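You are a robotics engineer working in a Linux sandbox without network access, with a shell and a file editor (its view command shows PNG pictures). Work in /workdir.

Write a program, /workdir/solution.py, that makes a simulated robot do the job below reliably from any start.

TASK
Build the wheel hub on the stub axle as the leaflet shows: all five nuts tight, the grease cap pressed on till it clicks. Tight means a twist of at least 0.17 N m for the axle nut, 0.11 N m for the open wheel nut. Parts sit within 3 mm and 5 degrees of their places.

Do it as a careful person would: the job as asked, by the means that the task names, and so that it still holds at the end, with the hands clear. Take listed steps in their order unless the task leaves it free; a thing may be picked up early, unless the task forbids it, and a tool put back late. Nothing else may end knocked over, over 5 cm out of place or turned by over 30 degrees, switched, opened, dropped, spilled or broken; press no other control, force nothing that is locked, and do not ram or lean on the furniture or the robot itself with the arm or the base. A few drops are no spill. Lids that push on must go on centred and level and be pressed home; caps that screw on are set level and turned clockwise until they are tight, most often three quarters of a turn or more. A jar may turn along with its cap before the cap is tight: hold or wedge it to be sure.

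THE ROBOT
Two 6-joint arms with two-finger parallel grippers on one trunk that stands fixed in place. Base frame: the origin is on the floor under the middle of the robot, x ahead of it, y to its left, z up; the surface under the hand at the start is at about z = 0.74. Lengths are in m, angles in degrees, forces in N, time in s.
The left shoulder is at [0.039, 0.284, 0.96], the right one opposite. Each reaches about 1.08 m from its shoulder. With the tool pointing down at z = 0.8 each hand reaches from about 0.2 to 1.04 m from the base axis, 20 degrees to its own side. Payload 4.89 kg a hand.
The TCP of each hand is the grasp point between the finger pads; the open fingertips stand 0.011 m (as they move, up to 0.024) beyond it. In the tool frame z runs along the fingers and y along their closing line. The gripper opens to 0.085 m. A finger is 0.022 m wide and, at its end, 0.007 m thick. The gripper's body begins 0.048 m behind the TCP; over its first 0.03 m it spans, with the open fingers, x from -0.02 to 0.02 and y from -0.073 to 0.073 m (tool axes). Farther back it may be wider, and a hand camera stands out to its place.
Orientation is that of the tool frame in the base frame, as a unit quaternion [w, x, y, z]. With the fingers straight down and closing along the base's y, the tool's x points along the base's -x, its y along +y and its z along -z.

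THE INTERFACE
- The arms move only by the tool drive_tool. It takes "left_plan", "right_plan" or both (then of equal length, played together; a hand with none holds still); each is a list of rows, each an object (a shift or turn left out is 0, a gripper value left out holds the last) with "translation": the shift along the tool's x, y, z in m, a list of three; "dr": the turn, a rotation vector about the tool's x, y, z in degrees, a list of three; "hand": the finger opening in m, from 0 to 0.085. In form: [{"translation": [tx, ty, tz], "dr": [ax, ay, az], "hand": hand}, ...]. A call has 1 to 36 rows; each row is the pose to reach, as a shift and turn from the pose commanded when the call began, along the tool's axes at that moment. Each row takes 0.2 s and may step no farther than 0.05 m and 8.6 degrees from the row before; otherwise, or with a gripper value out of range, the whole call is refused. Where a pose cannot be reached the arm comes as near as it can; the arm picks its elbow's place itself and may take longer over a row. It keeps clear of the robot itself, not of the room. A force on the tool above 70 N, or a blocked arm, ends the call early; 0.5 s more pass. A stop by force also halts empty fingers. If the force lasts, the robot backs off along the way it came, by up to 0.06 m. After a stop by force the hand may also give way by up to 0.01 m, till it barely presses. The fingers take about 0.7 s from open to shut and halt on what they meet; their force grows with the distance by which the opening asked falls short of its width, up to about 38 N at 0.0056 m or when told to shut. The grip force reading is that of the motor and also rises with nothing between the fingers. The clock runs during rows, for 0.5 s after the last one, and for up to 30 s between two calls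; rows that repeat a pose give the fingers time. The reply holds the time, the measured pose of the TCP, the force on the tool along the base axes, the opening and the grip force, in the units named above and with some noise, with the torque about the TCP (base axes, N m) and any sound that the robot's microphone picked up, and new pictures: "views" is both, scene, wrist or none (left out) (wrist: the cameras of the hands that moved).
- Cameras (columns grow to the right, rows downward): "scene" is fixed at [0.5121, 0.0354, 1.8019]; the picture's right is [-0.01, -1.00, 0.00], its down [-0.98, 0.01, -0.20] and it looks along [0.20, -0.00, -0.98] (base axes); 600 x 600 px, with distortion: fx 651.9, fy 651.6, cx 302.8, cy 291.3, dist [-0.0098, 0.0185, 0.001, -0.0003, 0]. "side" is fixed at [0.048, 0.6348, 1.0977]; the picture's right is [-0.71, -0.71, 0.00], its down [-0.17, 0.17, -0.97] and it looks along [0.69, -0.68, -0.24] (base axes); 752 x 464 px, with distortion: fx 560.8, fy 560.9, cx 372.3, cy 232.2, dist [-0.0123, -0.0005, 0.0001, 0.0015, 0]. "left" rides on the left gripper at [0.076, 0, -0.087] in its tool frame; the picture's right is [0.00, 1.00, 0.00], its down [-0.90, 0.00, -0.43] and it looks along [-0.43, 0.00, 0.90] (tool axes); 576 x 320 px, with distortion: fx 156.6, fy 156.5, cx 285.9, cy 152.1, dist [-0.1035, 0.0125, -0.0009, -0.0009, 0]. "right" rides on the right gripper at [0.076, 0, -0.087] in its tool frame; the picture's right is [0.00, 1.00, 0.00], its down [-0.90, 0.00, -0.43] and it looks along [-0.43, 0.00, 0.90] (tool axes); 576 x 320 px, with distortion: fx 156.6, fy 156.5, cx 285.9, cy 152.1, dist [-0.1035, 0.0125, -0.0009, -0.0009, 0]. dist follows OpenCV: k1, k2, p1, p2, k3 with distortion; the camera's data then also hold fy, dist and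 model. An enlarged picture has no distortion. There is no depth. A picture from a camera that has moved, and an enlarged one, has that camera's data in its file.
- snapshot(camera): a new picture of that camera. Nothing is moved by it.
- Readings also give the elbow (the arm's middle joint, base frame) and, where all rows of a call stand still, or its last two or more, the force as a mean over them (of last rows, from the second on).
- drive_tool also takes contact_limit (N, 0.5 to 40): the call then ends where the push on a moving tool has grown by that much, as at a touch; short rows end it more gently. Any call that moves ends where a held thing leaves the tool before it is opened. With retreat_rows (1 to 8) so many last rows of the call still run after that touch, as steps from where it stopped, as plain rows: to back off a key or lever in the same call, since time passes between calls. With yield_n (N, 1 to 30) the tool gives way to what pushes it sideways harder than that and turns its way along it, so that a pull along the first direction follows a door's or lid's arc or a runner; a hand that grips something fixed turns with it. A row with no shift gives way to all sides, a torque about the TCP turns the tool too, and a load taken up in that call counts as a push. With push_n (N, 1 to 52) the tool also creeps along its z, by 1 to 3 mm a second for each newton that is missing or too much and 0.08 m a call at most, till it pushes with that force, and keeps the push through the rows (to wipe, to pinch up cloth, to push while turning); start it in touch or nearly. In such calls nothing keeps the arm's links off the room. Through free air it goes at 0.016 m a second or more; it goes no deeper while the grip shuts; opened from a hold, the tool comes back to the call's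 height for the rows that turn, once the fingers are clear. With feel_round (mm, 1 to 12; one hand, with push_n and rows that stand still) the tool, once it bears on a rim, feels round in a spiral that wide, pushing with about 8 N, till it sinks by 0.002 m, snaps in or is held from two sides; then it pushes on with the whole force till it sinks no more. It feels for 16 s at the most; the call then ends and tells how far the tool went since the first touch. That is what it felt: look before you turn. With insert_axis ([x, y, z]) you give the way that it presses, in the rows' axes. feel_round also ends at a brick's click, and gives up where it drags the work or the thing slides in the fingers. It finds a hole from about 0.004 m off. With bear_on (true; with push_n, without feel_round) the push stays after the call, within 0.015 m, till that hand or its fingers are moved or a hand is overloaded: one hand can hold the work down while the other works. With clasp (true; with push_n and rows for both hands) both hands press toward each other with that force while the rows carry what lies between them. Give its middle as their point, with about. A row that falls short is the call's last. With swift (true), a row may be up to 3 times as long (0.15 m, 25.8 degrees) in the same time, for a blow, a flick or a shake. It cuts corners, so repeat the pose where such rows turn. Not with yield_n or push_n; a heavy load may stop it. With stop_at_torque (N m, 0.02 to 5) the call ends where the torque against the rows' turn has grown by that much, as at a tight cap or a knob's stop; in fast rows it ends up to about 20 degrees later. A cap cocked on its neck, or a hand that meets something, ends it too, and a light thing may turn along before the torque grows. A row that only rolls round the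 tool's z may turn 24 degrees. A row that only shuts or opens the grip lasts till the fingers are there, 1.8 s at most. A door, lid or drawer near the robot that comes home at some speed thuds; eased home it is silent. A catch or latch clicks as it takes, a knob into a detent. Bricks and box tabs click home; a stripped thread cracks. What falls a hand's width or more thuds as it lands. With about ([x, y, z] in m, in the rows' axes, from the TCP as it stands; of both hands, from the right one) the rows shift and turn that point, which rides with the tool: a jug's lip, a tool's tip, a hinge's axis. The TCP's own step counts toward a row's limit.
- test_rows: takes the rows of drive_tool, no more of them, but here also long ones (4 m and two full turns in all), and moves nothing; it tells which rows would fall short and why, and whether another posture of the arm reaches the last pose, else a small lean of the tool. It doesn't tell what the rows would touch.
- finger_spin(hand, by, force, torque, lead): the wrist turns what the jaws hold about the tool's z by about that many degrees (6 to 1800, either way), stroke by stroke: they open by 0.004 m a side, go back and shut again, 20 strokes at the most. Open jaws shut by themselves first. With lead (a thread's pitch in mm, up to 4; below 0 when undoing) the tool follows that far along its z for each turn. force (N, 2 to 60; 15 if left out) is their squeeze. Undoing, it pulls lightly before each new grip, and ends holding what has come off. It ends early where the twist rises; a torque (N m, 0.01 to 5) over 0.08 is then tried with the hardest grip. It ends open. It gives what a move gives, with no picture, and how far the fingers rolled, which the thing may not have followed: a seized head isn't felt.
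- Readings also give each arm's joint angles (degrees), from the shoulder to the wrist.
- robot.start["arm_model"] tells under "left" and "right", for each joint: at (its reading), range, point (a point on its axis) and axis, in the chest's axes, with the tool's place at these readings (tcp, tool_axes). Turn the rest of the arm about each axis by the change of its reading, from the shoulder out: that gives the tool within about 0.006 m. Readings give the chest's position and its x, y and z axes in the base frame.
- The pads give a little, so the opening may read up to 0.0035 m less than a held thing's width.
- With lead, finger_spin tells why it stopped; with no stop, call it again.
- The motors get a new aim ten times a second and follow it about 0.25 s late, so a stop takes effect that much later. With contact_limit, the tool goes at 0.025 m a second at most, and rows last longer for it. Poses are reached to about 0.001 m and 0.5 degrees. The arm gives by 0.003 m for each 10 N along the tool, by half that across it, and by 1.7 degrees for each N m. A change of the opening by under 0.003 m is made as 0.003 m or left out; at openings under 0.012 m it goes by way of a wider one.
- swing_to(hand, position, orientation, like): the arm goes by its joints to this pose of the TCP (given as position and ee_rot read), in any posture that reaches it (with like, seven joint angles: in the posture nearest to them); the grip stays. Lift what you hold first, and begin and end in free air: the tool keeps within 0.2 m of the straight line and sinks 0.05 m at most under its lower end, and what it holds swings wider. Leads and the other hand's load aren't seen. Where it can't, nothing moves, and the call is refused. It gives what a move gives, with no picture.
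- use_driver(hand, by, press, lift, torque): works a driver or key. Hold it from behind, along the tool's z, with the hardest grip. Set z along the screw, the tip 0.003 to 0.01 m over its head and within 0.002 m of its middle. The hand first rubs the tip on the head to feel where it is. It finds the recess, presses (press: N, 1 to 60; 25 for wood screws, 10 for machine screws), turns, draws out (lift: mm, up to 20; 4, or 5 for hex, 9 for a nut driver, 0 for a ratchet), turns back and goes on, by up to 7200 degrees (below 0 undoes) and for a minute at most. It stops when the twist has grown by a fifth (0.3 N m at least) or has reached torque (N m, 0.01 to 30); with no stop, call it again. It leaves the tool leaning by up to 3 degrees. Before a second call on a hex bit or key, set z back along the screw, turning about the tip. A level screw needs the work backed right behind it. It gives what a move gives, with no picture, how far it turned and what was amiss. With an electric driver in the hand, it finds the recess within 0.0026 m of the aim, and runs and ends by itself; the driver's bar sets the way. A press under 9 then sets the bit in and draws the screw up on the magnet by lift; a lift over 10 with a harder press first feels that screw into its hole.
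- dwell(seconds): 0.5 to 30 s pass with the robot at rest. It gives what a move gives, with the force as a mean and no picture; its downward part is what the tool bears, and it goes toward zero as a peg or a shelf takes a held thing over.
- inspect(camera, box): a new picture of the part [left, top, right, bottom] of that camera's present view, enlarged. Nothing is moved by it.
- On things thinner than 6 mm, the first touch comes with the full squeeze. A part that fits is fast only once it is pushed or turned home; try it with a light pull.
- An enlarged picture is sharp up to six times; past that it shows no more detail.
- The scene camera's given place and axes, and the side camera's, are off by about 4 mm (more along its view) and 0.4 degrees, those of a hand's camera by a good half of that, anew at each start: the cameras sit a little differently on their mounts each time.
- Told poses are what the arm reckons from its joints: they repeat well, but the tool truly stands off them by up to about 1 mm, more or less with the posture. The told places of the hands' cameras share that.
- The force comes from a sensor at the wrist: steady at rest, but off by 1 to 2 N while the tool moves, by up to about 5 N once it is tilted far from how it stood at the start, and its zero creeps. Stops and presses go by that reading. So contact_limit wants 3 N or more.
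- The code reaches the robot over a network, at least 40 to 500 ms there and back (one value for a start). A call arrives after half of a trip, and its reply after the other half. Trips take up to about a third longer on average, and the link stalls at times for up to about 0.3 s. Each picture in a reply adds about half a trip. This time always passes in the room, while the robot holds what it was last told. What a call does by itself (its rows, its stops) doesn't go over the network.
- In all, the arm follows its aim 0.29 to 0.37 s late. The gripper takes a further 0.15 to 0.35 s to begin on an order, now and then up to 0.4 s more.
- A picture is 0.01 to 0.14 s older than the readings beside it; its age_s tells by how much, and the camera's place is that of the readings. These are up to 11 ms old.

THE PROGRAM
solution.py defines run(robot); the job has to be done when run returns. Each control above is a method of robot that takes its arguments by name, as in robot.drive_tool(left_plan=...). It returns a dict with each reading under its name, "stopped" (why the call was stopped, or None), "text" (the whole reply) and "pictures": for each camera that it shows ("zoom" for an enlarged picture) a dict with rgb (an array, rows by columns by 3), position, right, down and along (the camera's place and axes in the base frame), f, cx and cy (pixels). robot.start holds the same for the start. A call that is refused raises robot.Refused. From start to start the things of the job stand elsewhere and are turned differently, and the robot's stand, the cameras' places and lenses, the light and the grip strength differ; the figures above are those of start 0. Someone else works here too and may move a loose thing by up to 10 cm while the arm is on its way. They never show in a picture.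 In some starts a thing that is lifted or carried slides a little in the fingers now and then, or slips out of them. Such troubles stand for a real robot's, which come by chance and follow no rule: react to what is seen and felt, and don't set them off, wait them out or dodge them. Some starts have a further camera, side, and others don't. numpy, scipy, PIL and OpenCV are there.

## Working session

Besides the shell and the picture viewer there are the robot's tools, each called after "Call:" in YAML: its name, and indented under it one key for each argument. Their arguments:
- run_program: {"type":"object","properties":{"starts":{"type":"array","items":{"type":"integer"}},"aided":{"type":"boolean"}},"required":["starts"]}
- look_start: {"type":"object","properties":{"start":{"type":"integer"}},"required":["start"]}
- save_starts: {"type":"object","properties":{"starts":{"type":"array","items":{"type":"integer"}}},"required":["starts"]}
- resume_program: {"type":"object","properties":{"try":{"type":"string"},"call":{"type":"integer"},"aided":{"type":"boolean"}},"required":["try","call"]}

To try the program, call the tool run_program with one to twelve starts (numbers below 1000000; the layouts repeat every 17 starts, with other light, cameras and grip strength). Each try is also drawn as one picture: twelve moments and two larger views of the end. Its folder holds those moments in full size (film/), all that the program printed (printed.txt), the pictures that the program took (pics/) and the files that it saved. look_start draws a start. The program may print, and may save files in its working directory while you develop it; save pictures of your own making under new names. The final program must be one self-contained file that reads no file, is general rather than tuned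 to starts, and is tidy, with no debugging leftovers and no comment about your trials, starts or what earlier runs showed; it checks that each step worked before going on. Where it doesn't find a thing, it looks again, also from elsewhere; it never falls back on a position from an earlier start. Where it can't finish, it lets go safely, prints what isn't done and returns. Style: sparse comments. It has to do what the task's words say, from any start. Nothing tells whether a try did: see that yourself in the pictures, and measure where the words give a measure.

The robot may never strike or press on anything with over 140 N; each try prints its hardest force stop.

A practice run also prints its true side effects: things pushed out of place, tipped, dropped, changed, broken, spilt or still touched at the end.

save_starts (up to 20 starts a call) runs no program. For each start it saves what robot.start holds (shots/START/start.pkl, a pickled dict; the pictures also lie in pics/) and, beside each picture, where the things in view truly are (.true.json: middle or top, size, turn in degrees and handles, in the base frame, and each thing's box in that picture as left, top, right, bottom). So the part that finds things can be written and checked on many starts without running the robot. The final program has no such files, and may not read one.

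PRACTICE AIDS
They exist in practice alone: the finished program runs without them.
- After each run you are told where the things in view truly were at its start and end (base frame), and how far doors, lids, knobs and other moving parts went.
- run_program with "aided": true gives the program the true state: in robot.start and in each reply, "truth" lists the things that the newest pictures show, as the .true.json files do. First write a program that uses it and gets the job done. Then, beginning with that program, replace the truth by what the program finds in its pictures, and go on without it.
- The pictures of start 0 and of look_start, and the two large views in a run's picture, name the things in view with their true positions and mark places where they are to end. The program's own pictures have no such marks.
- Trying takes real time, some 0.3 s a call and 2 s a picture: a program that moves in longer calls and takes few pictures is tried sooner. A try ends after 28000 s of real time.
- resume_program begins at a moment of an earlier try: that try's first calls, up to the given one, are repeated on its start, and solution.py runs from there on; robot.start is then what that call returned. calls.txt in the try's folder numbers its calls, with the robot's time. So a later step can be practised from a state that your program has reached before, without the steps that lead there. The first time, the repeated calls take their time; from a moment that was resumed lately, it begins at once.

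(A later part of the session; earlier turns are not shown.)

```bash
cd /workdir; cat dev/build.py; cat dev/chk.py; cat src/a_shapes.py
```

```text
import sys,glob,re
final='final' in sys.argv[1:]
extra=[a for a in sys.argv[1:] if a.endswith('.py')]
out=''
for f in sorted(glob.glob('/workdir/src/[a-z]_*.py')):
    out+=open(f).read()
if final:
    out='\n'.join(l for l in out.split('\n') if not l.rstrip().endswith('#D'))
    out=re.sub(r'\n{4,}','\n\n\n',out); out=re.sub(r'\n\n\n(?= )','\n\n',out).rstrip()+'\n'
else:
    out+=open('/workdir/src/dbg.py').read()
    open('/workdir/dev/lib.py','w').write(out)
    for e in extra: out+='\n\n'+open(e).read()
if 'lib' not in sys.argv[1:]: open('/workdir/solution.py','w').write(out)
compile(out,'solution.py','exec')
import sys,re,glob
import numpy as np
for run in sys.argv[1:]:
    for d in sorted(glob.glob(f'/workdir/runs/{int(run):03d}_start*'),key=lambda s:int(s.split('start')[1])):
        L=open(d+'/log.txt').read()
        tw=[max(map(float,m.split())) for m in re.findall(r'twists \[([^\]]*)\]',L)]
        heard=re.findall(r'heard: ([^|\n]*)',L)
        hs={}
        for h in heard: hs[h.strip()[:28]]=hs.get(h.strip()[:28],0)+1
        F=[np.linalg.norm(list(map(float,m.split()))) for m in re.findall(r' F \[([^\]]*)\]',L)]
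        print(d.split('/')[-1],'twists',np.round(tw,2),hs,'feel',L.count('feel_round'),'tamp',len(re.findall(r"contact_limit': (12|20|30)",L)),'maxF',round(max(F)),re.findall(r'SETBACK (.*)',L))
"""Builds the trailer hub on its stub axle: one hand fits the parts, the other fetches far ones."""
from itertools import chain, product

import cv2
import numpy as np
from scipy.spatial.transform import Rotation

MM = 1e-3
UP = np.array([0.0, 0.0, 1.0])
DOWN = np.diag([-1.0, 1.0, -1.0])
SIDE_ON = 0.4


def unit(v):
    return v / np.maximum(np.linalg.norm(v, axis=-1, keepdims=True), 1e-12)


def turned(rotvec):
    return Rotation.from_rotvec(rotvec).as_matrix()


def rotvec_of(R):
    return Rotation.from_matrix(R).as_rotvec()


def about_z(degrees):
    return turned(np.radians(degrees) * UP)


def bearing_of(v):
    return np.degrees(np.arctan2(v[1], v[0]))


def wrapped(angle, period=360):
    return (angle + period / 2) % period - period / 2


def swing(a, b):
    """The shortest rotation vector that takes direction a to direction b."""
    axis = np.cross(a, b)
    return unit(axis) * np.arctan2(np.linalg.norm(axis), a @ b)


def angle_between(a, b):
    return np.degrees(np.arccos(np.clip(a @ b, -1, 1)))


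def gap(a, b):
    """The level distance between points."""
    return np.linalg.norm((a - b)[..., :2], axis=-1)


# Shapes are given in mm, from the middle of their underside. An edge row is a point and its direction.

def ring(radius, z, at=(0, 0), count=None):
    count = count or int(np.clip(4 * radius, 20, 100))
    a = np.arange(count) * 2 * np.pi / count
    c, s = np.cos(a), np.sin(a)
    return np.c_[(at[0] + radius * c) * MM, (at[1] + radius * s) * MM, np.full(count, z * MM), -s, c, 0 * a]


def line(a, b, count):
    a, b = np.array(a, float), np.array(b, float)
    return np.c_[np.linspace(a, b, count) * MM, np.tile(unit(b - a), (count, 1))]


def polygon(sides, flat, z, count, at=(0, 0), turn=0):
    half = 0.8 * flat * np.tan(np.pi / sides)
    side = line((flat, -half, z), (flat, half, z), count)
    turns = [about_z(turn + 360 * k / sides) for k in range(sides)]
    return np.vstack([np.c_[side[:, :3] @ R.T + np.r_[at, 0] * MM, side[:, 3:] @ R.T] for R in turns])


def hexagon_edges(flat, bore, height):
    return [polygon(6, flat, height, 8), polygon(6, flat, 0, 5), ring(bore, height, count=36)]


class Shape:
    """Edges to match in pictures, and tubes (bore, radius, bottom, top, x, y) that hide and obstruct."""

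    def __init__(self, name, edges, tubes, walls=(), sides=0, period=0, grip=(0, 0), reversible=True):
        self.name, self.sides, self.period, self.reversible = name, sides, period, reversible
        self.width, self.grip_height = np.array(grip) * MM
        self.edges = np.vstack(edges)
        self.tubes = np.array([tuple(t) + (0, 0)[:6 - len(t)] for t in tubes]) * MM
        self.walls = [tuple(w) + (0, 0)[:5 - len(w)] for w in walls]
        self.height = self.tubes[:, 3].max()
        self.radius = self.width / np.sqrt(3) if sides == 6 else np.hypot(*self.edges[:, :2].T).max()

    def outline(self, eye):
        """All edges, with those of the flats and the outlines of round walls (radius, bottom, top, x, y) from eye."""
        rows, side_on = [self.edges], abs(unit(eye)[2]) < SIDE_ON
        if self.sides == 6:
            for k in range(6):
                foot = about_z(30 + 60 * k) @ [self.width / MM / np.sqrt(3), 0, 0]
                rows.append(line(foot + 2 * UP, foot + (self.height / MM - 2) * UP, 14 if side_on else 5))
        for radius, low, high, x, y in self.walls:
            sight = eye[:2] / MM - (x, y)
            spread = np.degrees(np.arccos(min(1, radius / max(np.hypot(*sight), 1e-6))))
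            for sign in (-1, 1):
                foot = about_z(bearing_of(sight) + sign * spread) @ [radius, 0, 0] + (x, y, 0)
                rows.append(line(foot + low * UP, foot + high * UP, high - low if side_on else 12))
        return np.vstack(rows)

    def distance(self, points):
        """Roughly how far the points lie outside the shape; below 0 inside."""
        z, distances = points[..., 2], []
        for bore, radius, low, high, x, y in self.tubes:
            flat = points[..., :2] - (x, y)
            r = outer = np.hypot(flat[..., 0], flat[..., 1])
            if self.sides:
                a = np.arange(self.sides) * 2 * np.pi / self.sides
                outer = (flat @ [np.cos(a), np.sin(a)]).max(-1)
            distances.append(np.max([bore - r if bore else outer - radius, outer - radius, low - z, z - high], 0))
        return np.min(distances, 0)

    def contains(self, points):
        inside = (np.abs(points) < (self.radius, self.radius, self.height)).all(-1)
        inside[inside] = self.distance(points[inside]) < -1e-4
        return inside


class Easel(Shape):
    """A card that leans back over its foot."""

    def __init__(self, name, length, depth, height, lean):
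        self.size, self.lean = np.array([depth / 2, length / 2, height]) * MM, np.radians(lean)
        top = height * np.tan(self.lean) - depth / 2
        corners = [(-depth / 2, length / 2, 0), (-depth / 2, -length / 2, 0),
                   (top, -length / 2, height), (top, length / 2, height)]
        super().__init__(name, [line(corners[k - 1], corners[k], 40) for k in range(4)], [(0, 0, 0, height)])

    def distance(self, points):
        front = points[..., 2] * np.sin(self.lean) - (points[..., 0] + self.size[0]) * np.cos(self.lean)
        return np.maximum(front, (np.abs(points) - self.size).max(-1))


STUDS = [(70, 0), (0, 70), (-70, 0), (0, -70)]
BOLTS = [(x, y) for x in (-50.2, 50.2) for y in (-50.2, 50.2)]
RIM = ring(84.15, 0, (-70, 0), 400)

LEAFLET = Easel('leaflet', 420, 193, 265, 29.3)
PEG = Shape('peg', [polygon(4, 29.8, 8, 16), polygon(4, 29.8, 0, 16), ring(6, 23)],
            [(0, 29.8, 0, 8), (0, 11, 0, 17), (0, 5, 0, 23)], sides=4, period=90)
PLATE = Shape('plate', [polygon(4, 59.5, 9.8, 15)], [(0, 60, 0, 9.8)] + [(0, 5, 0, 13.4) + at for at in BOLTS],
              sides=4)
AXLE = Shape('stub axle',
             [ring(6.45, 108.6, count=40), ring(30, 15.8), ring(21, 30.8), ring(14, 40), PLATE.edges]
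             + [polygon(6, 4.85, 13.45, 3, at, 30) for at in BOLTS],
             [(0, 30, 0, 15.8), (0, 21, 0, 30.8), (0, 14, 0, 40), (0, 10.2, 0, 88), (0, 8.1, 0, 106.5),
              (0, 6.4, 0, 108.6)], period=180)
BEARING = Shape('bearing',
                [ring(r, z, count=60) for r in (11.25, 14.2, 20, 22.5) for z in (0, 14)]
                + [ring(23.5, 1, count=40)],
                [(10, 23.5, 1, 13), (11.2, 22.5, 0, 14)], walls=[(23.5, 2, 12)], grip=(47, 7))
SPACER = Shape('spacer', [ring(14, 22), ring(11.25, 22), ring(14, 0), ring(11.25, 0)],
               [(11.2, 14, 0, 22), (10.2, 14, 1, 21)], walls=[(14, 2, 20)], grip=(28, 8))
HUB = Shape('hub',
            [ring(84.15, 22.3), ring(26.73, 52, count=50), ring(24.75, 52, count=70), ring(28.9, 44, count=50),
             ring(28.9, 22.3, count=50), ring(18.84, 35.7)] + [ring(4.44, 44.8, at) for at in STUDS],
            [(18.8, 84.1, 15, 22.3), (18.8, 28.9, 0, 35.7), (23.6, 28.9, 0, 44), (23.6, 26.7, 0, 50.7),
             (24.7, 26.7, 0, 52)] + [(0, 5.7, 22, 43) + at for at in STUDS],
            walls=[(5.8, 24, 42) + at for at in STUDS], period=90, grip=(58, 30), reversible=False)
STUD = Shape('stud', [ring(4.44, 22.5, count=30), ring(5.8, 0, count=30), RIM[RIM[:, 0] > 0.009]],
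             [(0, 5.7, 0, 21), (0, 4.4, 0, 22.5)], walls=[(5.8, 2, 20)])
WASHER = Shape('washer', [ring(17.05, 3.5), ring(9.1, 3.5), ring(17.05, 0, count=40)], [(9, 17.05, 0, 3.5)],
               grip=(34, -1))
AXLE_NUT = Shape('axle nut', hexagon_edges(12, 8.3, 14), [(8.3, 12, 0, 14)], sides=6, period=60, grip=(24, 4))
CAP = Shape('grease cap', [ring(28.9, 29.5), ring(30, 27.4), ring(30, 0), ring(28.3, 0)],
            [(26.8, 30, 0, 27.4), (0, 28.7, 27, 29.5), (0, 18, 27, 32)], walls=[(30, 2, 25)], grip=(60, 12),
            reversible=False)
WHEEL_NUT = Shape('wheel nut', hexagon_edges(9.5, 6.3, 19), [(6.3, 9.5, 0, 19)], sides=6, period=60, grip=(19, 9))


def fingertip(opening):
    """How far the fingertips stand beyond the TCP."""
    return np.interp(opening, np.array([19, 28, 38, 47, 60, 73, 85]) * MM,
                     np.array([24.2, 23.7, 22.7, 21.4, 18.9, 15.4, 11]) * MM)


class Gripper:
    """The gripper at one opening, as boxes (x, x, y, y, z, z) in the tool frame, mirrored in y."""

    radius = height = 0.08

    def __init__(self, opening):
        self.opening = opening
        self.half, self.tip = w, tip = opening / 2 / MM, fingertip(opening) / MM
        self.boxes = np.array([(-11.2, 11.2, w - 0.5, w + 7, tip - 38, tip),
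                               (-7.5, 7.5, w, w + 14, tip - 38, tip - 6),
                               (-18, 18, w - 3, w + 26, tip - 55, tip - 37),
                               (-18, 18, 0, 55 + 0.43 * w, -80, tip - 52),
                               (-40, 45, 0, 45, -240, -72),
                               (40, 100, 0, 20, -125, -74)]) * MM

    def contains(self, points):
        inside = np.abs(points[..., 0]) < 0.018
        p = points[inside]
        p[:, 1] = np.abs(p[:, 1])
        inside[inside] = np.any([((p > box[::2]) & (p < box[1::2])).all(-1) for box in self.boxes[:4]], 0)
        return inside

    def outline(self, eye):
        rows, tip = [], self.tip - 0.3
        for s in (-1, 1):
            y = s * self.half
            rows += [line((-5, y, tip), (5, y, tip), 14),
                     line((-11.17, y, tip - 7), (-11.17, y, tip - 33), 24),
                     line((11.1, y + s * 6.26, tip - 5), (11.1, y + s * 6.26, tip - 12), 10),
                     line((10.1, y + s * 2, tip - 2.6), (10.1, y + s * 5.5, tip - 2.6), 10)]
        return np.vstack(rows)

    def surface(self):
        grids = []
        for box in self.boxes:
            spacing = 0.008 if box[4] > -0.05 else 0.014
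            axes = [np.linspace(a, b, 2 + int((b - a) / spacing)) for a, b in box.reshape(3, 2)]
            grid = np.stack(np.meshgrid(*axes), -1).reshape(-1, 3)
            grids.append(grid[((grid == box[::2]) | (grid == box[1::2])).any(1)])
        half = np.vstack(grids)
        return np.vstack([half, half * (1, -1, 1)])


class Body:
    """A shape at a pose; match tells how well a picture bore that pose out."""

    def __init__(self, shape, p, R=None, match=0.0):
        self.shape, self.match = shape, match
        self.p, self.R = np.array(p, float), np.eye(3) if R is None else R

    def world(self, points):
        return np.asarray(points) @ self.R.T + self.p

    def local(self, points):
        return (points - self.p) @ self.R

    def relative_to(self, frame):
        return Body(self.shape, frame.local(self.p), frame.R.T @ self.R, self.match)

    def carried_by(self, frame):
        return Body(self.shape, frame.world(self.p), frame.R @ self.R, self.match)

    def distance(self, points):
        return self.shape.distance(self.local(points))

    def shifted(self, by):
        return Body(self.shape, self.p + by, self.R, self.match)

    def turned(self, R):
        """The body turned about its middle."""
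        return Body(self.shape, self.middle + R @ (self.p - self.middle), R @ self.R, self.match)

    def resting_on(self, place):
        """The body as it is turned, with its middle over the place and its lowest edge at that height."""
        return self.shifted(place - np.r_[self.middle[:2], self.lowest])

    @property
    def lowest(self):
        _, radius, low, high, x, y = self.shape.tubes.T
        centres = [self.world(np.c_[x, y, z])[:, 2] for z in (low, high)]
        rims = np.min(centres) if self.shape.sides else np.min(centres - radius * np.hypot(*self.R[2, :2]))
        return min(rims, self.world(self.shape.edges[:, :3])[:, 2].min())

    @property
    def highest(self):
        return 2 * self.middle[2] - self.lowest

    @property
    def middle(self):
        return self.world(UP * self.shape.height / 2)

    @property
    def yaw(self):
        return bearing_of(self.R[:, 0])

    @property
    def axis(self):
        """The direction that has to point up."""
        return self.R[:, 2] * (-1 if self.shape.reversible and self.R[2, 2] < 0 else 1)

    @property
    def tilt(self):
        return angle_between(self.axis, UP)

    def __repr__(self):  #D
        lean = np.degrees(swing(UP, self.R[:, 2] * np.sign(self.R[2, 2])))[:2]  #D
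        return f'<{getattr(self.shape, "name", "tool")} {np.round(self.p * 1000, 1)} yaw {self.yaw:.1f} lean {lean.round(1)} m {self.match:.2f}>'  #D
```

```bash
cd /workdir; cat src/b_vision.py src/c_hand.py
```

```text
class View:
    """An undistorted picture with its camera's pose, and the matching of shapes to its edges."""

    def __init__(self, picture, eye, axes, blockers=()):
        self.rgb, self.eye, self.axes, self.blockers = picture['rgb'], eye, axes, list(blockers)
        self.f, self.centre = picture['f'], np.array([picture['cx'], picture['cy']])
        self.image = cv2.GaussianBlur(np.sqrt(self.rgb.astype(np.float32) + 12) * 20, (0, 0), 0.9)
        gx, gy = (cv2.Sobel(self.image, cv2.CV_32F, dx, 1 - dx, scale=0.25) for dx in (1, 0))
        power = (gx * gx + gy * gy).sum(2)
        self.grain = max(1.5, float(np.sqrt(np.median(power))))
        self.directions = (np.dstack([(gx * gx - gy * gy).sum(2), (2 * gx * gy).sum(2)])
                           / (power + (4 * self.grain) ** 2)[..., None])

    def pixel(self, points):
        q = (points - self.eye) @ self.axes
        return q[..., :2] / np.maximum(q[..., 2:], 1e-3) * self.f + self.centre

    def ray(self, pixels):
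        flat = (pixels - self.centre) / self.f
        return np.concatenate([flat, np.ones_like(flat[..., :1])], -1) @ self.axes.T

    def at_height(self, pixels, z):
        rays = self.ray(np.asarray(pixels, float))
        return self.eye + rays * (z - self.eye[2]) / rays[..., 2:]

    def shows(self, points, border=3):
        pixels = self.pixel(points)
        return ((pixels > border) & (pixels < np.array(self.rgb.shape[1::-1]) - 1 - border)).all(-1)

    def metres_per_pixel(self, point):
        return (point - self.eye) @ self.axes[:, 2] / self.f

    @staticmethod
    def sample(image, pixels):
        pixels = pixels.astype(np.float32)
        return cv2.remap(image, pixels[..., 0], pixels[..., 1], cv2.INTER_LINEAR)

    def unhidden(self, points, bodies):
        clear, sights = self.shows(points), unit(self.eye - points)
        for body in list(bodies) + self.blockers:
            size = np.hypot(body.shape.radius, body.shape.height)
            near = clear & (np.linalg.norm(np.cross(body.p - points, sights), axis=1) < size)
            if near.any():
                far = np.linalg.norm(body.p - points[near], axis=1).max() + size
                steps = np.geomspace(6e-4, min(far, 0.33), 40 if far < 0.1 else 56)[:, None]
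                rays = body.local(points[near])[:, None] + steps * (sights[near] @ body.R)[:, None]
                clear[near] = ~body.shape.contains(rays).any(1)
        return clear

    def visible_edges(self, body, others=()):
        """The edge points in sight; those of an end face that is seen as a line are thinned out."""
        eye, solid = body.local(self.eye), isinstance(body.shape, Shape)
        edges = body.shape.outline(eye)
        edges = edges[self.unhidden(body.world(edges[:, :3]), [body] * solid + list(others))]
        if solid and abs(unit(eye)[2]) < SIDE_ON:
            across = unit(np.cross(UP, eye))
            cells = np.c_[np.round(edges[:, :3] @ across / (1.5 * MM)), edges[:, 2]]
            edges = edges[np.sort(np.unique(cells, axis=0, return_index=True)[1])]
        return edges

    def project_edges(self, body, edges):
        points = body.world(edges[:, :3])
        pixels = self.pixel(points)
        return pixels, unit(self.pixel(points + 1e-4 * edges[:, 3:] @ body.R.T) - pixels)

    def search(self, poses, shifts, step, others=(), count=1):
        """The best few of the given poses under the given shifts, by how the picture's edges run."""
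        blur = max(1.0, 0.6 * step / self.metres_per_pixel(poses[0].p))
        field = cv2.GaussianBlur(self.directions, (0, 0), blur)
        scores = np.zeros((len(poses), len(shifts)))
        moves = (shifts @ self.axes).astype(np.float32)
        for i, body in enumerate(poses):
            edges = self.visible_edges(body, others)
            if len(edges) < 20:
                continue
            edges = edges[::1 + len(edges) // (260 if len(shifts) * len(poses) < 30000 else 110)]
            _, t = self.project_edges(body, edges)
            wanted = np.c_[t[:, 1] ** 2 - t[:, 0] ** 2, -2 * t[:, 0] * t[:, 1]]
            wanted = np.float32((wanted - wanted.mean(0)) / max(0.6, np.sqrt(wanted.var(0).sum()))).ravel()
            points = ((body.world(edges[:, :3]) - self.eye) @ self.axes).astype(np.float32)
            for k in range(0, len(shifts), 4000):
                x, y, z = (points[:, j] + moves[k:k + 4000, j, None] for j in range(3))
                scale = np.float32(self.f) / np.maximum(z, 1e-3)
                seen = cv2.remap(field, x * scale + float(self.centre[0]), y * scale + float(self.centre[1]),
                                 cv2.INTER_LINEAR)
                scores[i, k:k + 4000] = seen.reshape(len(x), -1) @ wanted / len(edges)
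        which, scores, best = scores.argmax(0), scores.max(0), []
        while len(best) < count and (not best or scores.max() > 0.12):
            k = np.argmax(scores)
            body = poses[which[k]]
            best.append(Body(body.shape, body.p + shifts[k], body.R, scores[k]))
            scores[np.linalg.norm(shifts - shifts[k], axis=1) < 0.01] = 0
        return best

    def busy(self, points, radius, earlier=None):
        """Which of the points have edges near them, or new ones since an earlier picture."""
        size = 1 + 2 * int(radius / self.metres_per_pixel(points[len(points) // 2]))
        edges = np.linalg.norm(self.directions, axis=2)
        if earlier:
            edges = np.float32((edges > 0.6) & (np.linalg.norm(self.directions - earlier.directions, axis=2) > 0.6))
        density = cv2.blur(edges, (size, size))
        least = 1.4 * MM / radius if earlier else np.clip(1.5 * np.median(density), 0.08, 0.2)
        u, v = np.clip(self.pixel(points), 0, np.array(density.shape[::-1]) - 1).astype(int).T
        return self.shows(points) & (density[v, u] > least)

    def edge_planes(self, body, edges, reach):
        """For each edge point, the plane through the eye and the picture's edge beside it."""
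        pixels, t = self.project_edges(body, edges)
        normal = np.c_[t[:, 1], -t[:, 0]]
        k = np.arange(-reach - 2, reach + 3)
        across = pixels[:, None] + k[:, None] * normal[:, None]
        profile = np.mean([self.sample(self.image, across + d * t[:, None]) for d in (-1.5, 0, 1.5)], 0)
        slope = np.linalg.norm(profile[:, 2:] - profile[:, :-2], axis=2)
        before, here, after, k = slope[:, :-2], slope[:, 1:-1], slope[:, 2:], k[2:-2]
        peaks = (here > before) & (here >= after) & (here > 2.5 * self.grain)
        i = np.arange(len(edges)), np.argmax(peaks * np.sqrt(here) * np.exp(-(k / reach) ** 2), 1)
        bend = np.minimum(before[i] - 2 * here[i] + after[i], -1e-6)
        hits = pixels + (k[i[1]] + np.clip((before[i] - after[i]) / bend / 2, -0.5, 0.5))[:, None] * normal
        return unit(np.cross(self.ray(hits), self.ray(hits + t))), peaks[i]

    def fit(self, body, shift_spread, turn_spread, others=(), reaches=(6, 4, 3, 2, 2)):
        """Refines a pose; the spreads (m, degrees, by base axis) say how far it may be off."""
        start, body = body, Body(body.shape, body.p, body.R)
        stiffness = 4 / np.r_[np.ones(3) * shift_spread, np.radians(np.ones(3) * turn_spread)] ** 2
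        scale = self.metres_per_pixel(body.p)
        for reach in reaches:
            edges = self.visible_edges(body, others)
            if len(edges) < 20:
                return Body(body.shape, body.p, body.R)
            planes, found = self.edge_planes(body, edges, reach)
            for _ in range(4):
                arms = edges[:, :3] @ body.R.T
                error = ((arms + body.p - self.eye) * planes).sum(1) / scale
                J = np.c_[planes, np.cross(arms, planes)] / scale
                weight = found / (1 + (4 * error / reach) ** 2)
                strayed = np.r_[body.p - start.p, rotvec_of(body.R @ start.R.T)]
                step = -np.linalg.solve(J.T @ (J * weight[:, None]) + np.diag(stiffness),
                                        J.T @ (weight * error) + stiffness * strayed)
                body.p, body.R = body.p + step[:3], turned(step[3:]) @ body.R
            body.match = float(np.mean(found & (np.abs(error) < 1.2)))
        return body

    def refine(self, body, margin, span, others=(), height_spread=0.002, lean_spread=0.3):
        """Searches closely round a pose, and fits the best one."""
        step = max(0.6 * MM, margin / 15, self.metres_per_pixel(body.p))
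        poses = yaws(body, min(span, body.shape.period), np.degrees(1.5 * step / body.shape.radius))
        best = self.search(poses, lattice(step, margin, margin), step, others)[0]
        return self.fit(best, (0.003, 0.003, height_spread), (lean_spread, lean_spread, 8), others)

    def draw(self, bodies, name, others=()):  #D
        im = self.rgb[:, :, ::-1].copy()  #D
        for b in bodies:  #D
            for u in self.pixel(b.world(self.visible_edges(b, others)[:, :3])):  #D
                im[int(round(u[1])), int(round(u[0]))] = (0, 255, 0)  #D
        cv2.putText(im, name, (3, 14), 0, 0.5, (0, 255, 255), 1)  #D
        cv2.imwrite(f'dbg_{name}.jpg', im, [1, 92])  #D
        return im  #D


def lattice(step, x, y, z=0.0):
    axes = [np.arange(-round(r / step), round(r / step) + 1) * step for r in (x, y, z)]
    return np.stack(np.meshgrid(*axes), -1).reshape(-1, 3)


def yaws(body, span, step):
    """The body, and its like at other turns about its axis."""
    count = max(1, round(span / np.clip(step, 1.5, 8)))
    return [Body(body.shape, body.p, body.R @ about_z(span * ((k + 0.5) / count - 0.5))) for k in range(count)]


def standing(shape):
    return yaws(Body(shape, np.zeros(3)), shape.period, 8)


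def lying(shape):
    """The ways in which a part lies on its side after a fall."""
    body = Body(shape, np.zeros(3), turned((0, np.pi / 2, 0)))
    turns = range(0, 180 if shape.reversible else 360, 10) if shape not in (HUB, WASHER) else ()
    return [body.turned(about_z(a)).resting_on(np.zeros(3)) for a in turns]


def upside_down(shape):
    return [Body(shape, np.zeros(3), DOWN).resting_on(np.zeros(3))] if shape is CAP else []


def leaning(shape):
    """The ways in which a part stands with one side on something else."""
    return [body.turned(turned(about_z(a) @ [np.radians(lean), 0, 0])).resting_on(np.zeros(3))
            for body in standing(shape)[::3] for lean in (12, 25) for a in range(0, 360, 30)]


def camera_axes(picture):
    u, _, vt = np.linalg.svd(np.array([picture['right'], picture['down'], picture['along']]).T)
    return u @ vt


def raw_pixels(lens, eye, axes, points):
    """Where points lie in a camera's own, distorted picture."""
    q = (points - eye) @ axes
    flat = q[:, :2] / np.maximum(q[:, 2:], 1e-3)
    r2 = np.minimum((flat ** 2).sum(1, keepdims=True), 6)
    k1, k2 = lens.get('dist', (0, 0))[:2]
    return flat * (1 + k1 * r2 + k2 * r2 ** 2) * lens['f'] + (lens['cx'], lens['cy'])


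def box_round(lens, pixels):
    """A box of the picture's proportions round the pixels, enlarging six times at most."""
    size = np.array(lens['rgb'].shape[1::-1], float)
    low, high = pixels.min(0), pixels.max(0)
    half = size * np.clip(((high - low) / size).max(), 1 / 6, 1) / 2
    middle = np.clip((low + high) / 2, half, size - half)
    return [int(round(v)) for v in np.r_[middle - half, middle + half]]


def tile_boxes(lens, pixels):
    """Overlapping boxes that show all the pixels three times enlarged."""
    size = np.array(lens['rgb'].shape[1::-1], float)
    pixels = pixels[((pixels > 0) & (pixels < size)).all(1)]
    if not len(pixels):
        return []
    span, high = size / 3, pixels.max(0)
    low = np.minimum(pixels.min(0), size - span)
    counts = np.maximum(1, np.ceil((high - low - span) / (0.75 * span)) + 1).astype(int)
    lefts, tops = (np.linspace(low[i], max(low[i], high[i] - span[i]), counts[i]) for i in (0, 1))
    corners = [np.array([u, v]) for u in lefts for v in tops]
    return [[int(v) for v in np.r_[c, c + span]] for c in corners
            if (np.abs(pixels - c - span / 2) < 0.4 * span).all(1).any()]


CAMERA_AT = np.array([0.0757, 0.0, -0.0867])
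CAMERA_AXES = camera_axes({'right': (0, 1, 0), 'down': (-0.9023, 0, -0.431), 'along': (-0.431, 0, 0.9023)})
OPEN = 0.085
PLAY = 0.013
CAMERA_SIDE_LEAN = np.radians(36)
HULL = np.vstack([Gripper(OPEN).surface(), Gripper(0).surface()])


class Setback(Exception):
    """Something went wrong that a fresh look and another try may mend."""


def attitude(yaw, lean=(0, 0, 0)):
    """The tool pointing down, turned by yaw and then leaned by a rotation vector."""
    return turned(lean) @ about_z(yaw) @ DOWN


def righting(load):
    """The tool's attitude, at yaw 0, that stands its load up or at least lays it down."""
    axis = load.carried_by(Body(None, np.zeros(3), DOWN)).axis
    lean = swing(axis, UP if axis[2] > 0.55 else unit(axis * (1, 1, 0)) if axis[2] > -0.83 else -UP)
    return attitude(0, lean * min(1, CAMERA_SIDE_LEAN / max(-lean[1], 1e-6)))


class Hand:
    """One arm with its gripper and camera; load is the held part, in the tool's frame."""

    def __init__(self, robot, readings, side):
        self.robot, self.readings, self.side = robot, readings, side
        self.lens = robot.start['pictures'].get(side) or robot.snapshot(camera=side)['pictures'][side]
        self.sign = 1 if side == 'left' else -1
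        self.base = np.array([0.06, 0.42 * self.sign, 0.96])
        self.rest = np.array([0.32, 0.55 * self.sign, 1.0])
        self.mount = Body(None, CAMERA_AT, CAMERA_AXES)
        self.aim, self.load, self.sounds = self.tool, None, []

    def call(self, name, **arguments):
        try:
            reply = getattr(self.robot, name)(**arguments)
        except self.robot.Refused as refusal:
            raise Setback(f'{name} was refused: {refusal}') from refusal
        self.readings.update(reply)
        self.sounds.append(str(reply.get('heard')))
        trace(self, name, arguments, reply)  #D
        return reply

    def reading(self, name):
        return np.array(self.readings[f'{self.side}_{name}'])

    @property
    def width(self):
        return float(self.reading('grip_width'))

    @property
    def tool(self):
        R = Rotation.from_quat(np.roll(self.reading('ee_rot'), -1)).as_matrix()
        return Body(Gripper(self.width), self.reading('position'), R)

    @property
    def held(self):
        return self.load.carried_by(self.tool)

    @property
    def hull(self):
        return HULL if self.load is None else np.vstack([HULL, self.load.world(self.load.shape.edges[:, :3])])

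    def heading(self, p):
        """The yaw at which the wrist is in the middle of its range, with the hand at p."""
        reach = max(gap(p, self.base), 0.15)
        return bearing_of(p - self.base) + np.degrees(np.arcsin(0.127 / reach)) * self.sign

    def wrist(self, p, R):
        """Where the three wrist joints are for a pose; None if the arm can't take it with ease."""
        last = p - 0.242 * R[:, 2]
        ahead, aside, _ = about_z(self.heading(last)).T
        link = unit(np.cross(R[:, 2], aside))
        first = last - 0.1 * link
        stretch = np.hypot((first - self.base) @ ahead, first[2] - self.base[2])
        roll = max(angle_between(-link, R[:, 0]), abs(self.angles(p, R)[0] - self.heading(p)))
        if stretch < 0.8 and roll < 165:
            return np.array([last, first, first + 0.127 * self.sign * aside])

    def reaches(self, p):
        return self.wrist(p, attitude(self.heading(p))) is not None

    def angles(self, p, R):
        lean = swing(-UP, R[:, 2])
        yaw = bearing_of((turned(-lean) @ R @ DOWN)[:, 0])
        return self.heading(p) + wrapped(yaw - self.heading(p)), lean

    def effort(self, pose):
        """How unwelcome a pose is, in degrees of lean."""
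        (yaw, lean), now = self.angles(pose.p, pose.R), self.angles(self.aim.p, self.aim.R)[0]
        return np.degrees(np.linalg.norm(lean)) + 0.03 * abs(yaw - self.heading(pose.p)) + 0.02 * abs(yaw - now)

    def holding(self, place, yaw):
        """The tool's pose at that yaw in which the load rests on the place, upright if it can."""
        R = about_z(yaw) @ righting(self.load)
        load = self.load.carried_by(Body(None, np.zeros(3), R))
        return Body(Gripper(self.width + PLAY), load.resting_on(place).p - load.p, R)

    def rows(self, p, R, step):
        tool = self.aim
        (yaw0, lean0), (yaw1, lean1) = self.angles(tool.p, tool.R), self.angles(p, R)
        turn = abs(yaw1 - yaw0) + np.degrees(np.linalg.norm(lean1 - lean0))
        count = max(1, int(np.ceil(max(np.linalg.norm(p - tool.p) / step, turn / 8))))
        return [(tool.p + s * (p - tool.p), attitude(yaw0 + s * (yaw1 - yaw0), lean0 + s * (lean1 - lean0)))
                for s in np.arange(1, count + 1) / count]

    def plan(self, poses, opening=None):
        grip = {} if opening is None else {'hand': float(np.clip(opening, 0, OPEN))}
        return {f'{self.side}_plan': [
            {'translation': self.aim.local(p).tolist(), 'dr': np.degrees(rotvec_of(self.aim.R.T @ R)).tolist(), **grip}
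            for p, R in poses]}

    def drive(self, poses, opening=None, **options):
        """Plays the poses, and keeps track of the commanded pose, from which the next rows count."""
        reply = self.call('drive_tool', **self.plan(poses, opening), **options)
        (p, R), tool = poses[-1], self.tool
        shift, turn = tool.p - p, rotvec_of(tool.R @ R.T)
        if reply['stopped'] or np.linalg.norm(shift) > 2 * MM or np.linalg.norm(turn) > np.radians(1):
            self.aim = tool
        else:
            self.aim = Body(None, p + shift / 4, turned(turn / 4) @ R)
        if self.load and (self.width < self.load.shape.width / 2 or 'left the tool' in str(reply['stopped'])):
            name, self.load = self.load.shape.name, None
            raise Setback(f'the {name} slipped out of the fingers')
        return reply

    def move(self, p, R=None, step=0.04, opening=None, **options):
        """Goes straight to a pose; tells whether it got there without a stop."""
        p, R = np.array(p, float), self.aim.R if R is None else R
        poses = self.rows(p, R, step)
        for _ in range(len(poses) // 30):
            if self.drive(poses[:30], opening, **options)['stopped']:
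                return False
            poses = self.rows(p, R, step)
        return not self.drive((poses + poses[-1:])[:36], opening, **options)['stopped']

    def stay(self, rows, opening=None, **options):
        reply = self.call('drive_tool', **self.plan([(self.aim.p, self.aim.R)] * rows, opening), **options)
        if 'push_n' in options or reply['stopped']:
            self.aim = self.tool
        return reply

    def shut(self):
        self.stay(1, 0)
        self.stay(1)

    def release(self):
        self.load = None
        self.stay(1, max(self.width + PLAY, 0.03))

    def view(self, points=None, box=None):
        """An enlarged picture of the points from the hand's camera."""
        tool = self.tool
        box = box or box_round(self.lens, self.pixels(points))
        picture = self.call('inspect', camera=self.side, box=box)['pictures']['zoom']
        tool.R = camera_axes(picture) @ CAMERA_AXES.T
        camera = self.mount.carried_by(tool)
        view = View(picture, camera.p, camera.R, [tool])
        view.tool = tool
        keep(view)  #D
        return view

    def pixels(self, points):
        camera = self.mount.carried_by(self.tool)
        return raw_pixels(self.lens, camera.p, camera.R, points)

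    def view_of(self, body, margin, rise=0.0):
        rim = ring((body.shape.radius + margin) / MM, 0, count=12)[:, :3]
        return self.view(body.world(np.vstack([rim - UP * margin / 2,
                                               rim + UP * (body.shape.height + margin / 2 + rise)])))

    def calibrate(self):
        """Finds how the camera sits on the hand from the open fingers in its picture; tells the best match yet."""
        tool = self.tool
        view = self.view(tool.world(tool.shape.outline(None)[:, :3] * (1, 1.3, 1)))
        tool, view.blockers = view.tool, []
        seen = view.search([tool], lattice(1.5 * MM, 0.009, 0.009, 0.012) @ view.axes.T, 1.5 * MM)[0]
        seen = view.fit(seen, 0.005, 0.3)
        view.draw([seen], f'{count()}_fingers')  #D
        if seen.match > max(0.85, self.mount.match):
            self.mount = Body(None, view.eye, view.axes, seen.match).relative_to(seen)
        log('mount', self.side, (self.mount.p - CAMERA_AT) * 1000, np.degrees(rotvec_of(self.mount.R @ CAMERA_AXES.T)), seen.match)  #D
        return self.mount.match

    def look_at_load(self):
        """Measures how the part sits between the fingers."""
        view = self.view_of(self.held, 0.008)
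        guess, across = self.load.carried_by(view.tool), view.tool.R[:, 1]
        for reach, leans in ((0.002, [0]), (0.012, range(-24, 25, 6))):
            poses = [pose.turned(turned(np.radians(a) * across)) for a in leans
                     for pose in yaws(guess, min(guess.shape.period, 12), 3)]
            start = view.search(poses, lattice(MM, reach, 0.002, reach) @ view.tool.R.T, MM)[0]
            seen = view.fit(start, 0.003, 4)
            if angle_between(seen.R[:, 2], guess.R[:, 2]) < 2:
                seen = view.fit(seen.turned(turned(swing(seen.R[:, 2], guess.R[:, 2]))), 0.002, (0.1, 0.1, 4))
            log('load', self.load, '->', seen.relative_to(view.tool))  #D
            view.draw([seen], f'{count()}_load')  #D
            if seen.match > (0.8 if reach < 0.01 else 0.6):
                self.load = seen.relative_to(view.tool)
                return
        raise Setback(f'the {guess.shape.name} sits askew in the fingers')
```

```bash
cd /workdir; cat src/d_bench.py
```

```text
TABLE = 0.74
AREA = np.array([0.78, 0.05, TABLE]), (0.36, 0.52)
LEAFLET_AREA = np.array([1.1, 0.1, TABLE]), (0.25, 0.4)
PARTS = {BEARING: 2, SPACER: 1, HUB: 1, WASHER: 1, AXLE_NUT: 1, CAP: 1, WHEEL_NUT: 4, PEG: 1}
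SURE, DOUBTFUL = 0.72, 0.45
FLANGE_TOP, PEG_SHOULDER = 22.3 * MM, 17 * MM
ASIDE = 0.122


def studs_of(hub):
    return [Body(STUD, hub.world(about_z(a) @ [0.07, 0, FLANGE_TOP]), hub.R @ about_z(a)) for a in range(0, 360, 90)]


def clearance(points, bodies, enough=0.02):
    least = enough
    for body in bodies:
        near = np.linalg.norm(points - body.middle, axis=1) < body.shape.radius + body.shape.height / 2 + enough
        if near.any():
            least = min(least, body.distance(points[near]).min() - (0.01 if body.shape is LEAFLET else 0))
    return least


class Bench:
    """What is known to stand on the table."""

    def __init__(self):
        self.level = TABLE
        self.axle = self.leaflet = self.extent = None
        self.loose, self.fitted, self.phantoms, self.blocked = [], [], [], []

    @property
    def hub(self):
        return next((b for b in self.fitted if b.shape is HUB), None)

    @property
    def fixtures(self):
        plate = self.axle and Body(PLATE, self.axle.p, self.axle.R)
        return [b for b in (self.axle, plate, self.leaflet) if b] + self.fitted

    def around(self, part=None):
        return [b for b in self.fixtures + self.loose if b is not part]

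    def left_over(self, shape):
        return PARTS[shape] - sum(b.shape is shape for b in self.fitted)

    def turn_hub(self, number, p):
        """Follows the hub, with its nuts, to where that stud is now."""
        turn = about_z(bearing_of(p - self.hub.p) - 90 * number - self.hub.yaw)
        for body in self.fitted:
            if body.shape in (HUB, WHEEL_NUT):
                body.p, body.R = self.axle.p + turn @ (body.p - self.axle.p), turn @ body.R

    def follow_hub(self, views):
        """Measures the fitted hub's turn in the picture that shows most of it; tells whether it could."""
        hub = self.hub
        view = max(views, key=lambda v: v.shows(hub.world(HUB.edges[:, :3])).sum())
        seen = view.refine(hub, 0.003, 90, [b for b in self.fitted if b.shape in (CAP, WHEEL_NUT)])
        log('hub', hub, '->', seen); view.draw([seen], f'{count()}_turn')  #D
        if seen.match > 0.6:
            self.turn_hub(0, hub.p + seen.R[:, 0])
        return seen.match > 0.6

    def ground(self, points):
        """The points, dropped on the table, the axle's plate, the peg's foot or the fitted hub's flange."""
        z = np.full(len(points), self.level)
        for body in self.around():
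            if body.shape in (PLATE, PEG):
                _, half, _, top = body.shape.tubes[0, :4]
                z[np.abs(body.local(points)[:, :2]).max(1) < half] = self.level + top
        if self.hub:
            z[(gap(points, self.hub.p) < HUB.radius) & (points[:, 2] > self.hub.p[2])] = self.hub.p[2] + FLANGE_TOP
        return np.c_[points[:, :2], z]

    def scan(self, view, poses, places, step, count):
        """Fits to the likeliest few of the poses, tried at all the places."""
        if not len(places):
            return []
        middle = view.at_height(np.array(view.rgb.shape[1::-1]) / 2, self.level)
        peaks = view.search([b.shifted(middle) for b in poses], places - middle, step, count=count)
        others = [b for b in self.fixtures if b.shape is not poses[0].shape]
        return [view.refine(b, 1.2 * step, 90 if b.shape is HUB else 12, others, 0.004)
                for b in peaks if b.match > 0.15]

    def find_large(self, view, shape, span, area=AREA):
        step = 0.004 if shape.radius < 0.1 else 0.008
        places = lattice(step, *area[1]) + area[0]
        found = self.scan(view, yaws(Body(shape, np.zeros(3)), span, np.degrees(step / shape.radius)),
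                          places[view.shows(places, -150)], step, 4)
        best = max(found, key=lambda b: b.match, default=None)
        log('large', best, [round(b.match, 2) for b in found])  #D
        return best if best and best.match > 0.65 else None

    def spot(self, view, poses, earlier=None):
        """What a picture shows of the given poses of small things; where it has changed, a fainter likeness will do."""
        step = 0.002
        places = lattice(step, *AREA[1]) + AREA[0]
        places = self.ground(np.vstack([places, places[gap(places, self.axle.p) < HUB.radius] + 0.1 * UP]))
        places = places[view.shows(places, 10)]
        places = places[view.busy(places, 0.015, earlier) | view.busy(places, 0.033, earlier)] if len(places) else places
        places = places[view.unhidden(places + 0.005 * UP, filter(None, (self.leaflet, self.hub)))]
        for body in self.loose:
            if self.trust(body) > SURE and body.shape is not PEG:
                places = places[gap(places, body.middle) > body.shape.radius + 0.005]
        found = []
        for group in filter(None, poses):
            room = min(group[0].shape.radius, 0.02 if group[0].tilt < 45 else 0.007) + 0.024
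            found += self.scan(view, group, places[gap(places, self.axle.p) > room], step, 6)
        for body in found:
            body.match *= min(1, 1.5 * view.unhidden(body.world(body.shape.edges[:, :3]), self.fixtures).mean())
            if earlier:
                body.match = max(body.match, 0.3 + body.match / 2)
        return [b for b in found if b.match > DOUBTFUL and view.shows(b.world(b.shape.edges[:, :3])).mean() > 0.9]

    def trust(self, body):
        """A candidate's match, less for each time that a close look found nothing there."""
        return body.match - 0.25 * sum(b.shape is body.shape and gap(b.middle, body.middle) < 0.012 for b in self.phantoms)

    def take_stock(self, candidates):
        """Keeps the best candidates, as many of each kind as there are, and none that overlap."""
        self.loose = []
        for body in sorted(candidates, key=lambda b: -self.trust(b) - 4 * b.shape.radius):
            rivals = [b for b in self.loose + self.fitted if {b.shape, body.shape} != {PEG, WASHER}]
            rivals += [stud for b in rivals if b.shape is HUB for stud in studs_of(b)]
            apart = all(gap(b.middle, body.middle) > 0.7 * max(min(b.shape.radius, 0.035), body.shape.radius) + 0.006
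                        for b in rivals)
            if apart and sum(b.shape is body.shape for b in self.loose) < self.left_over(body.shape):
                self.loose.append(body.resting_on(self.ground(body.middle[None])[0]))
        log('stock', *[f'{b.shape.name}({b.middle[0]*1000:.0f},{b.middle[1]*1000:.0f},{b.lowest*1000:.0f}{" T" if b.tilt > 20 else ""} {b.match:.2f})' for b in self.loose])  #D
        for peg in [b for b in self.loose if b.shape is PEG]:
            self.loose = [Body(WASHER, peg.p + UP * PEG_SHOULDER, match=b.match)
                          if b.shape is WASHER and gap(b.p, peg.p) < 0.012 else b for b in self.loose]

    def unfound(self):
        return [shape for shape in PARTS if shape is not PEG
                and sum(b.shape is shape and self.trust(b) > SURE for b in self.loose) < self.left_over(shape)]

    def way_out(self, pose, part):
        """The shortest level move, along the fingers' faces, that takes them and a part from under the flange."""
        if not (part and self.hub and part.lowest < self.hub.p[2] and gap(part.middle, self.axle.p) < 0.15):
            return np.zeros(3)
        points = np.vstack([pose.world(pose.shape.surface()), part.world(part.shape.edges[:, :3])])
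        points = points[points[:, 2] < self.hub.p[2] + FLANGE_TOP]
        along = unit(np.cross(pose.R[:, 1], UP))
        moves = np.outer(np.arange(0, 0.07, 0.012), along * np.sign(along @ (part.middle - self.axle.p)))
        return next((out for out in moves if gap(points + out, self.axle.p).min() > HUB.radius + 0.006), moves[-1])

    def room(self, hand, pose, part=None):
        """How well the hand clears everything but the part on its way to a pose; below 0 if it can't go."""
        joints = hand.wrist(pose.p, pose.R)
        if joints is None:
            return -1.0
        out, surface = self.way_out(pose, part), pose.shape.surface()
        if hand.wrist(np.r_[(pose.p + out)[:2], self.level + 0.17], pose.R) is None:
            return -1.0
        points, others = pose.world(surface), self.around(part)
        if part:
            points[:, 2] = np.maximum(points[:, 2], part.lowest + 0.005)
            sight = np.linspace(part.middle, pose.world(CAMERA_AT) + out + 0.045 * UP, 40)
            if self.hub and clearance(sight, [self.hub]) < 0:
                return -1.0
        way = [out * s for s in (0, 1 / 3, 2 / 3) if out.any()] + [out + UP * h for h in (0, 0.02, 0.04, 0.06)]
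        return min(clearance(np.vstack([points + shift for shift in way]), others),
                   clearance(points, [part] if part else []) + 0.01,
                   clearance(joints, others, 0.08) - 0.06, joints[:, 2].min() - self.level - 0.06,
                   points[surface[:, 2] < -0.02, 2].min() - self.level)

    def roomiest(self, hand, poses, part=None):
        """The pose that best combines ease and room, with its cost; None if there is no room at all."""
        best, least = None, np.inf
        for effort, pose in sorted(((hand.effort(pose), pose) for pose in poses), key=lambda pair: pair[0]):
            if effort > least:
                break
            room = self.room(hand, pose, part)
            cost = effort + 2.5 * max(0, 12 - room / MM)
            if room > 2 * MM and cost < least:
                best, least = pose, cost
                best.room = room  #D
        return best, least

    def grip(self, hand, part, to_mount):
        """The best pose in which to take a part, and its cost; only to shift it, the fingers may be well skewed."""
        shape, upright = part.shape, part.tilt < 8
        if to_mount and not upright:
            return None, np.inf
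        most = 63 if not to_mount else 18 if shape is WASHER else 0
        if upright:
            turns = part.yaw + np.arange(30, 390, 60) if shape.sides else np.arange(0, 360, 10)
        else:
            turns = bearing_of(part.axis) + np.arange(0, 360, 10 if part.tilt > 150 else 90 if shape is WHEEL_NUT else 180)
        outcomes = {}
        for skew in np.radians(np.arange(-most, most + 1, 9)):
            height = shape.grip_height if skew == 0 or shape is HUB else -0.005 if shape is WASHER else 0.003
            if 45 < part.tilt < 135:
                height = max(0.003, shape.radius - 0.016)
            elif not upright:
                height = part.middle[2] - part.lowest - shape.height / 2 + min(height, 0.003)
            pad = np.r_[part.middle[:2], part.lowest + height + 0.01 * np.cos(skew) + 0.0112 * abs(np.sin(skew))]
            for yaw in turns:
                R = attitude(yaw) @ turned((0, skew, 0))
                pose = Body(Gripper(shape.width + PLAY + (0 if upright else 0.004)),
                            pad - R[:, 2] * (fingertip(shape.width) - 0.01), R)
                load = part.relative_to(pose)
                tilt_left = load.carried_by(Body(None, np.zeros(3), righting(load))).tilt
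                outcomes.setdefault(10 * round(tilt_left / 10), []).append(pose)
        for penalty in sorted(outcomes):
            pose, cost = self.roomiest(hand, outcomes[penalty], part)
            if pose:
                return pose, cost + penalty
        return None, np.inf

    def hindrances(self, hands, part):
        """The loose parts, nearest first, without which one of the hands would get at a part."""
        loose = self.loose
        near = [b for b in loose if b is not part and b.shape not in (PEG, WASHER)
                and gap(b.middle, part.middle) < 0.1 + b.shape.radius]
        self.loose = [b for b in loose if b not in near]
        freed = near and any(self.grip(hand, part, False)[0] for hand in hands)
        self.loose = loose
        return sorted(near, key=lambda b: gap(b.middle, part.middle) - b.shape.radius) if freed else []

    def free_places(self, shape, near, hand):
        """Places for a part that the given hand reaches squarely, the roomy and near ones first."""
        low, high = self.extent
        places = lattice(0.015, *(high - low) / 2) + np.r_[(low + high) / 2, self.level]
        places = places[(gap(places, hand.base) < 0.87) & (gap(places, self.axle.p) > ASIDE + shape.radius + 0.003)]
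        rooms = [b.distance(places) - 0.03 if b.shape is LEAFLET else gap(places, b.middle) - b.shape.radius
                 for b in self.around()] + [gap(places, p) - 0.05 for p in self.blocked]
        room = np.min(rooms + [gap(places, self.axle.p) - 0.11], 0) - shape.radius
        cost = gap(places, near) + 10 * np.maximum(0, 0.04 - room)
        return [places[k] for k in np.argsort(cost) if room[k] > 0.012]
```

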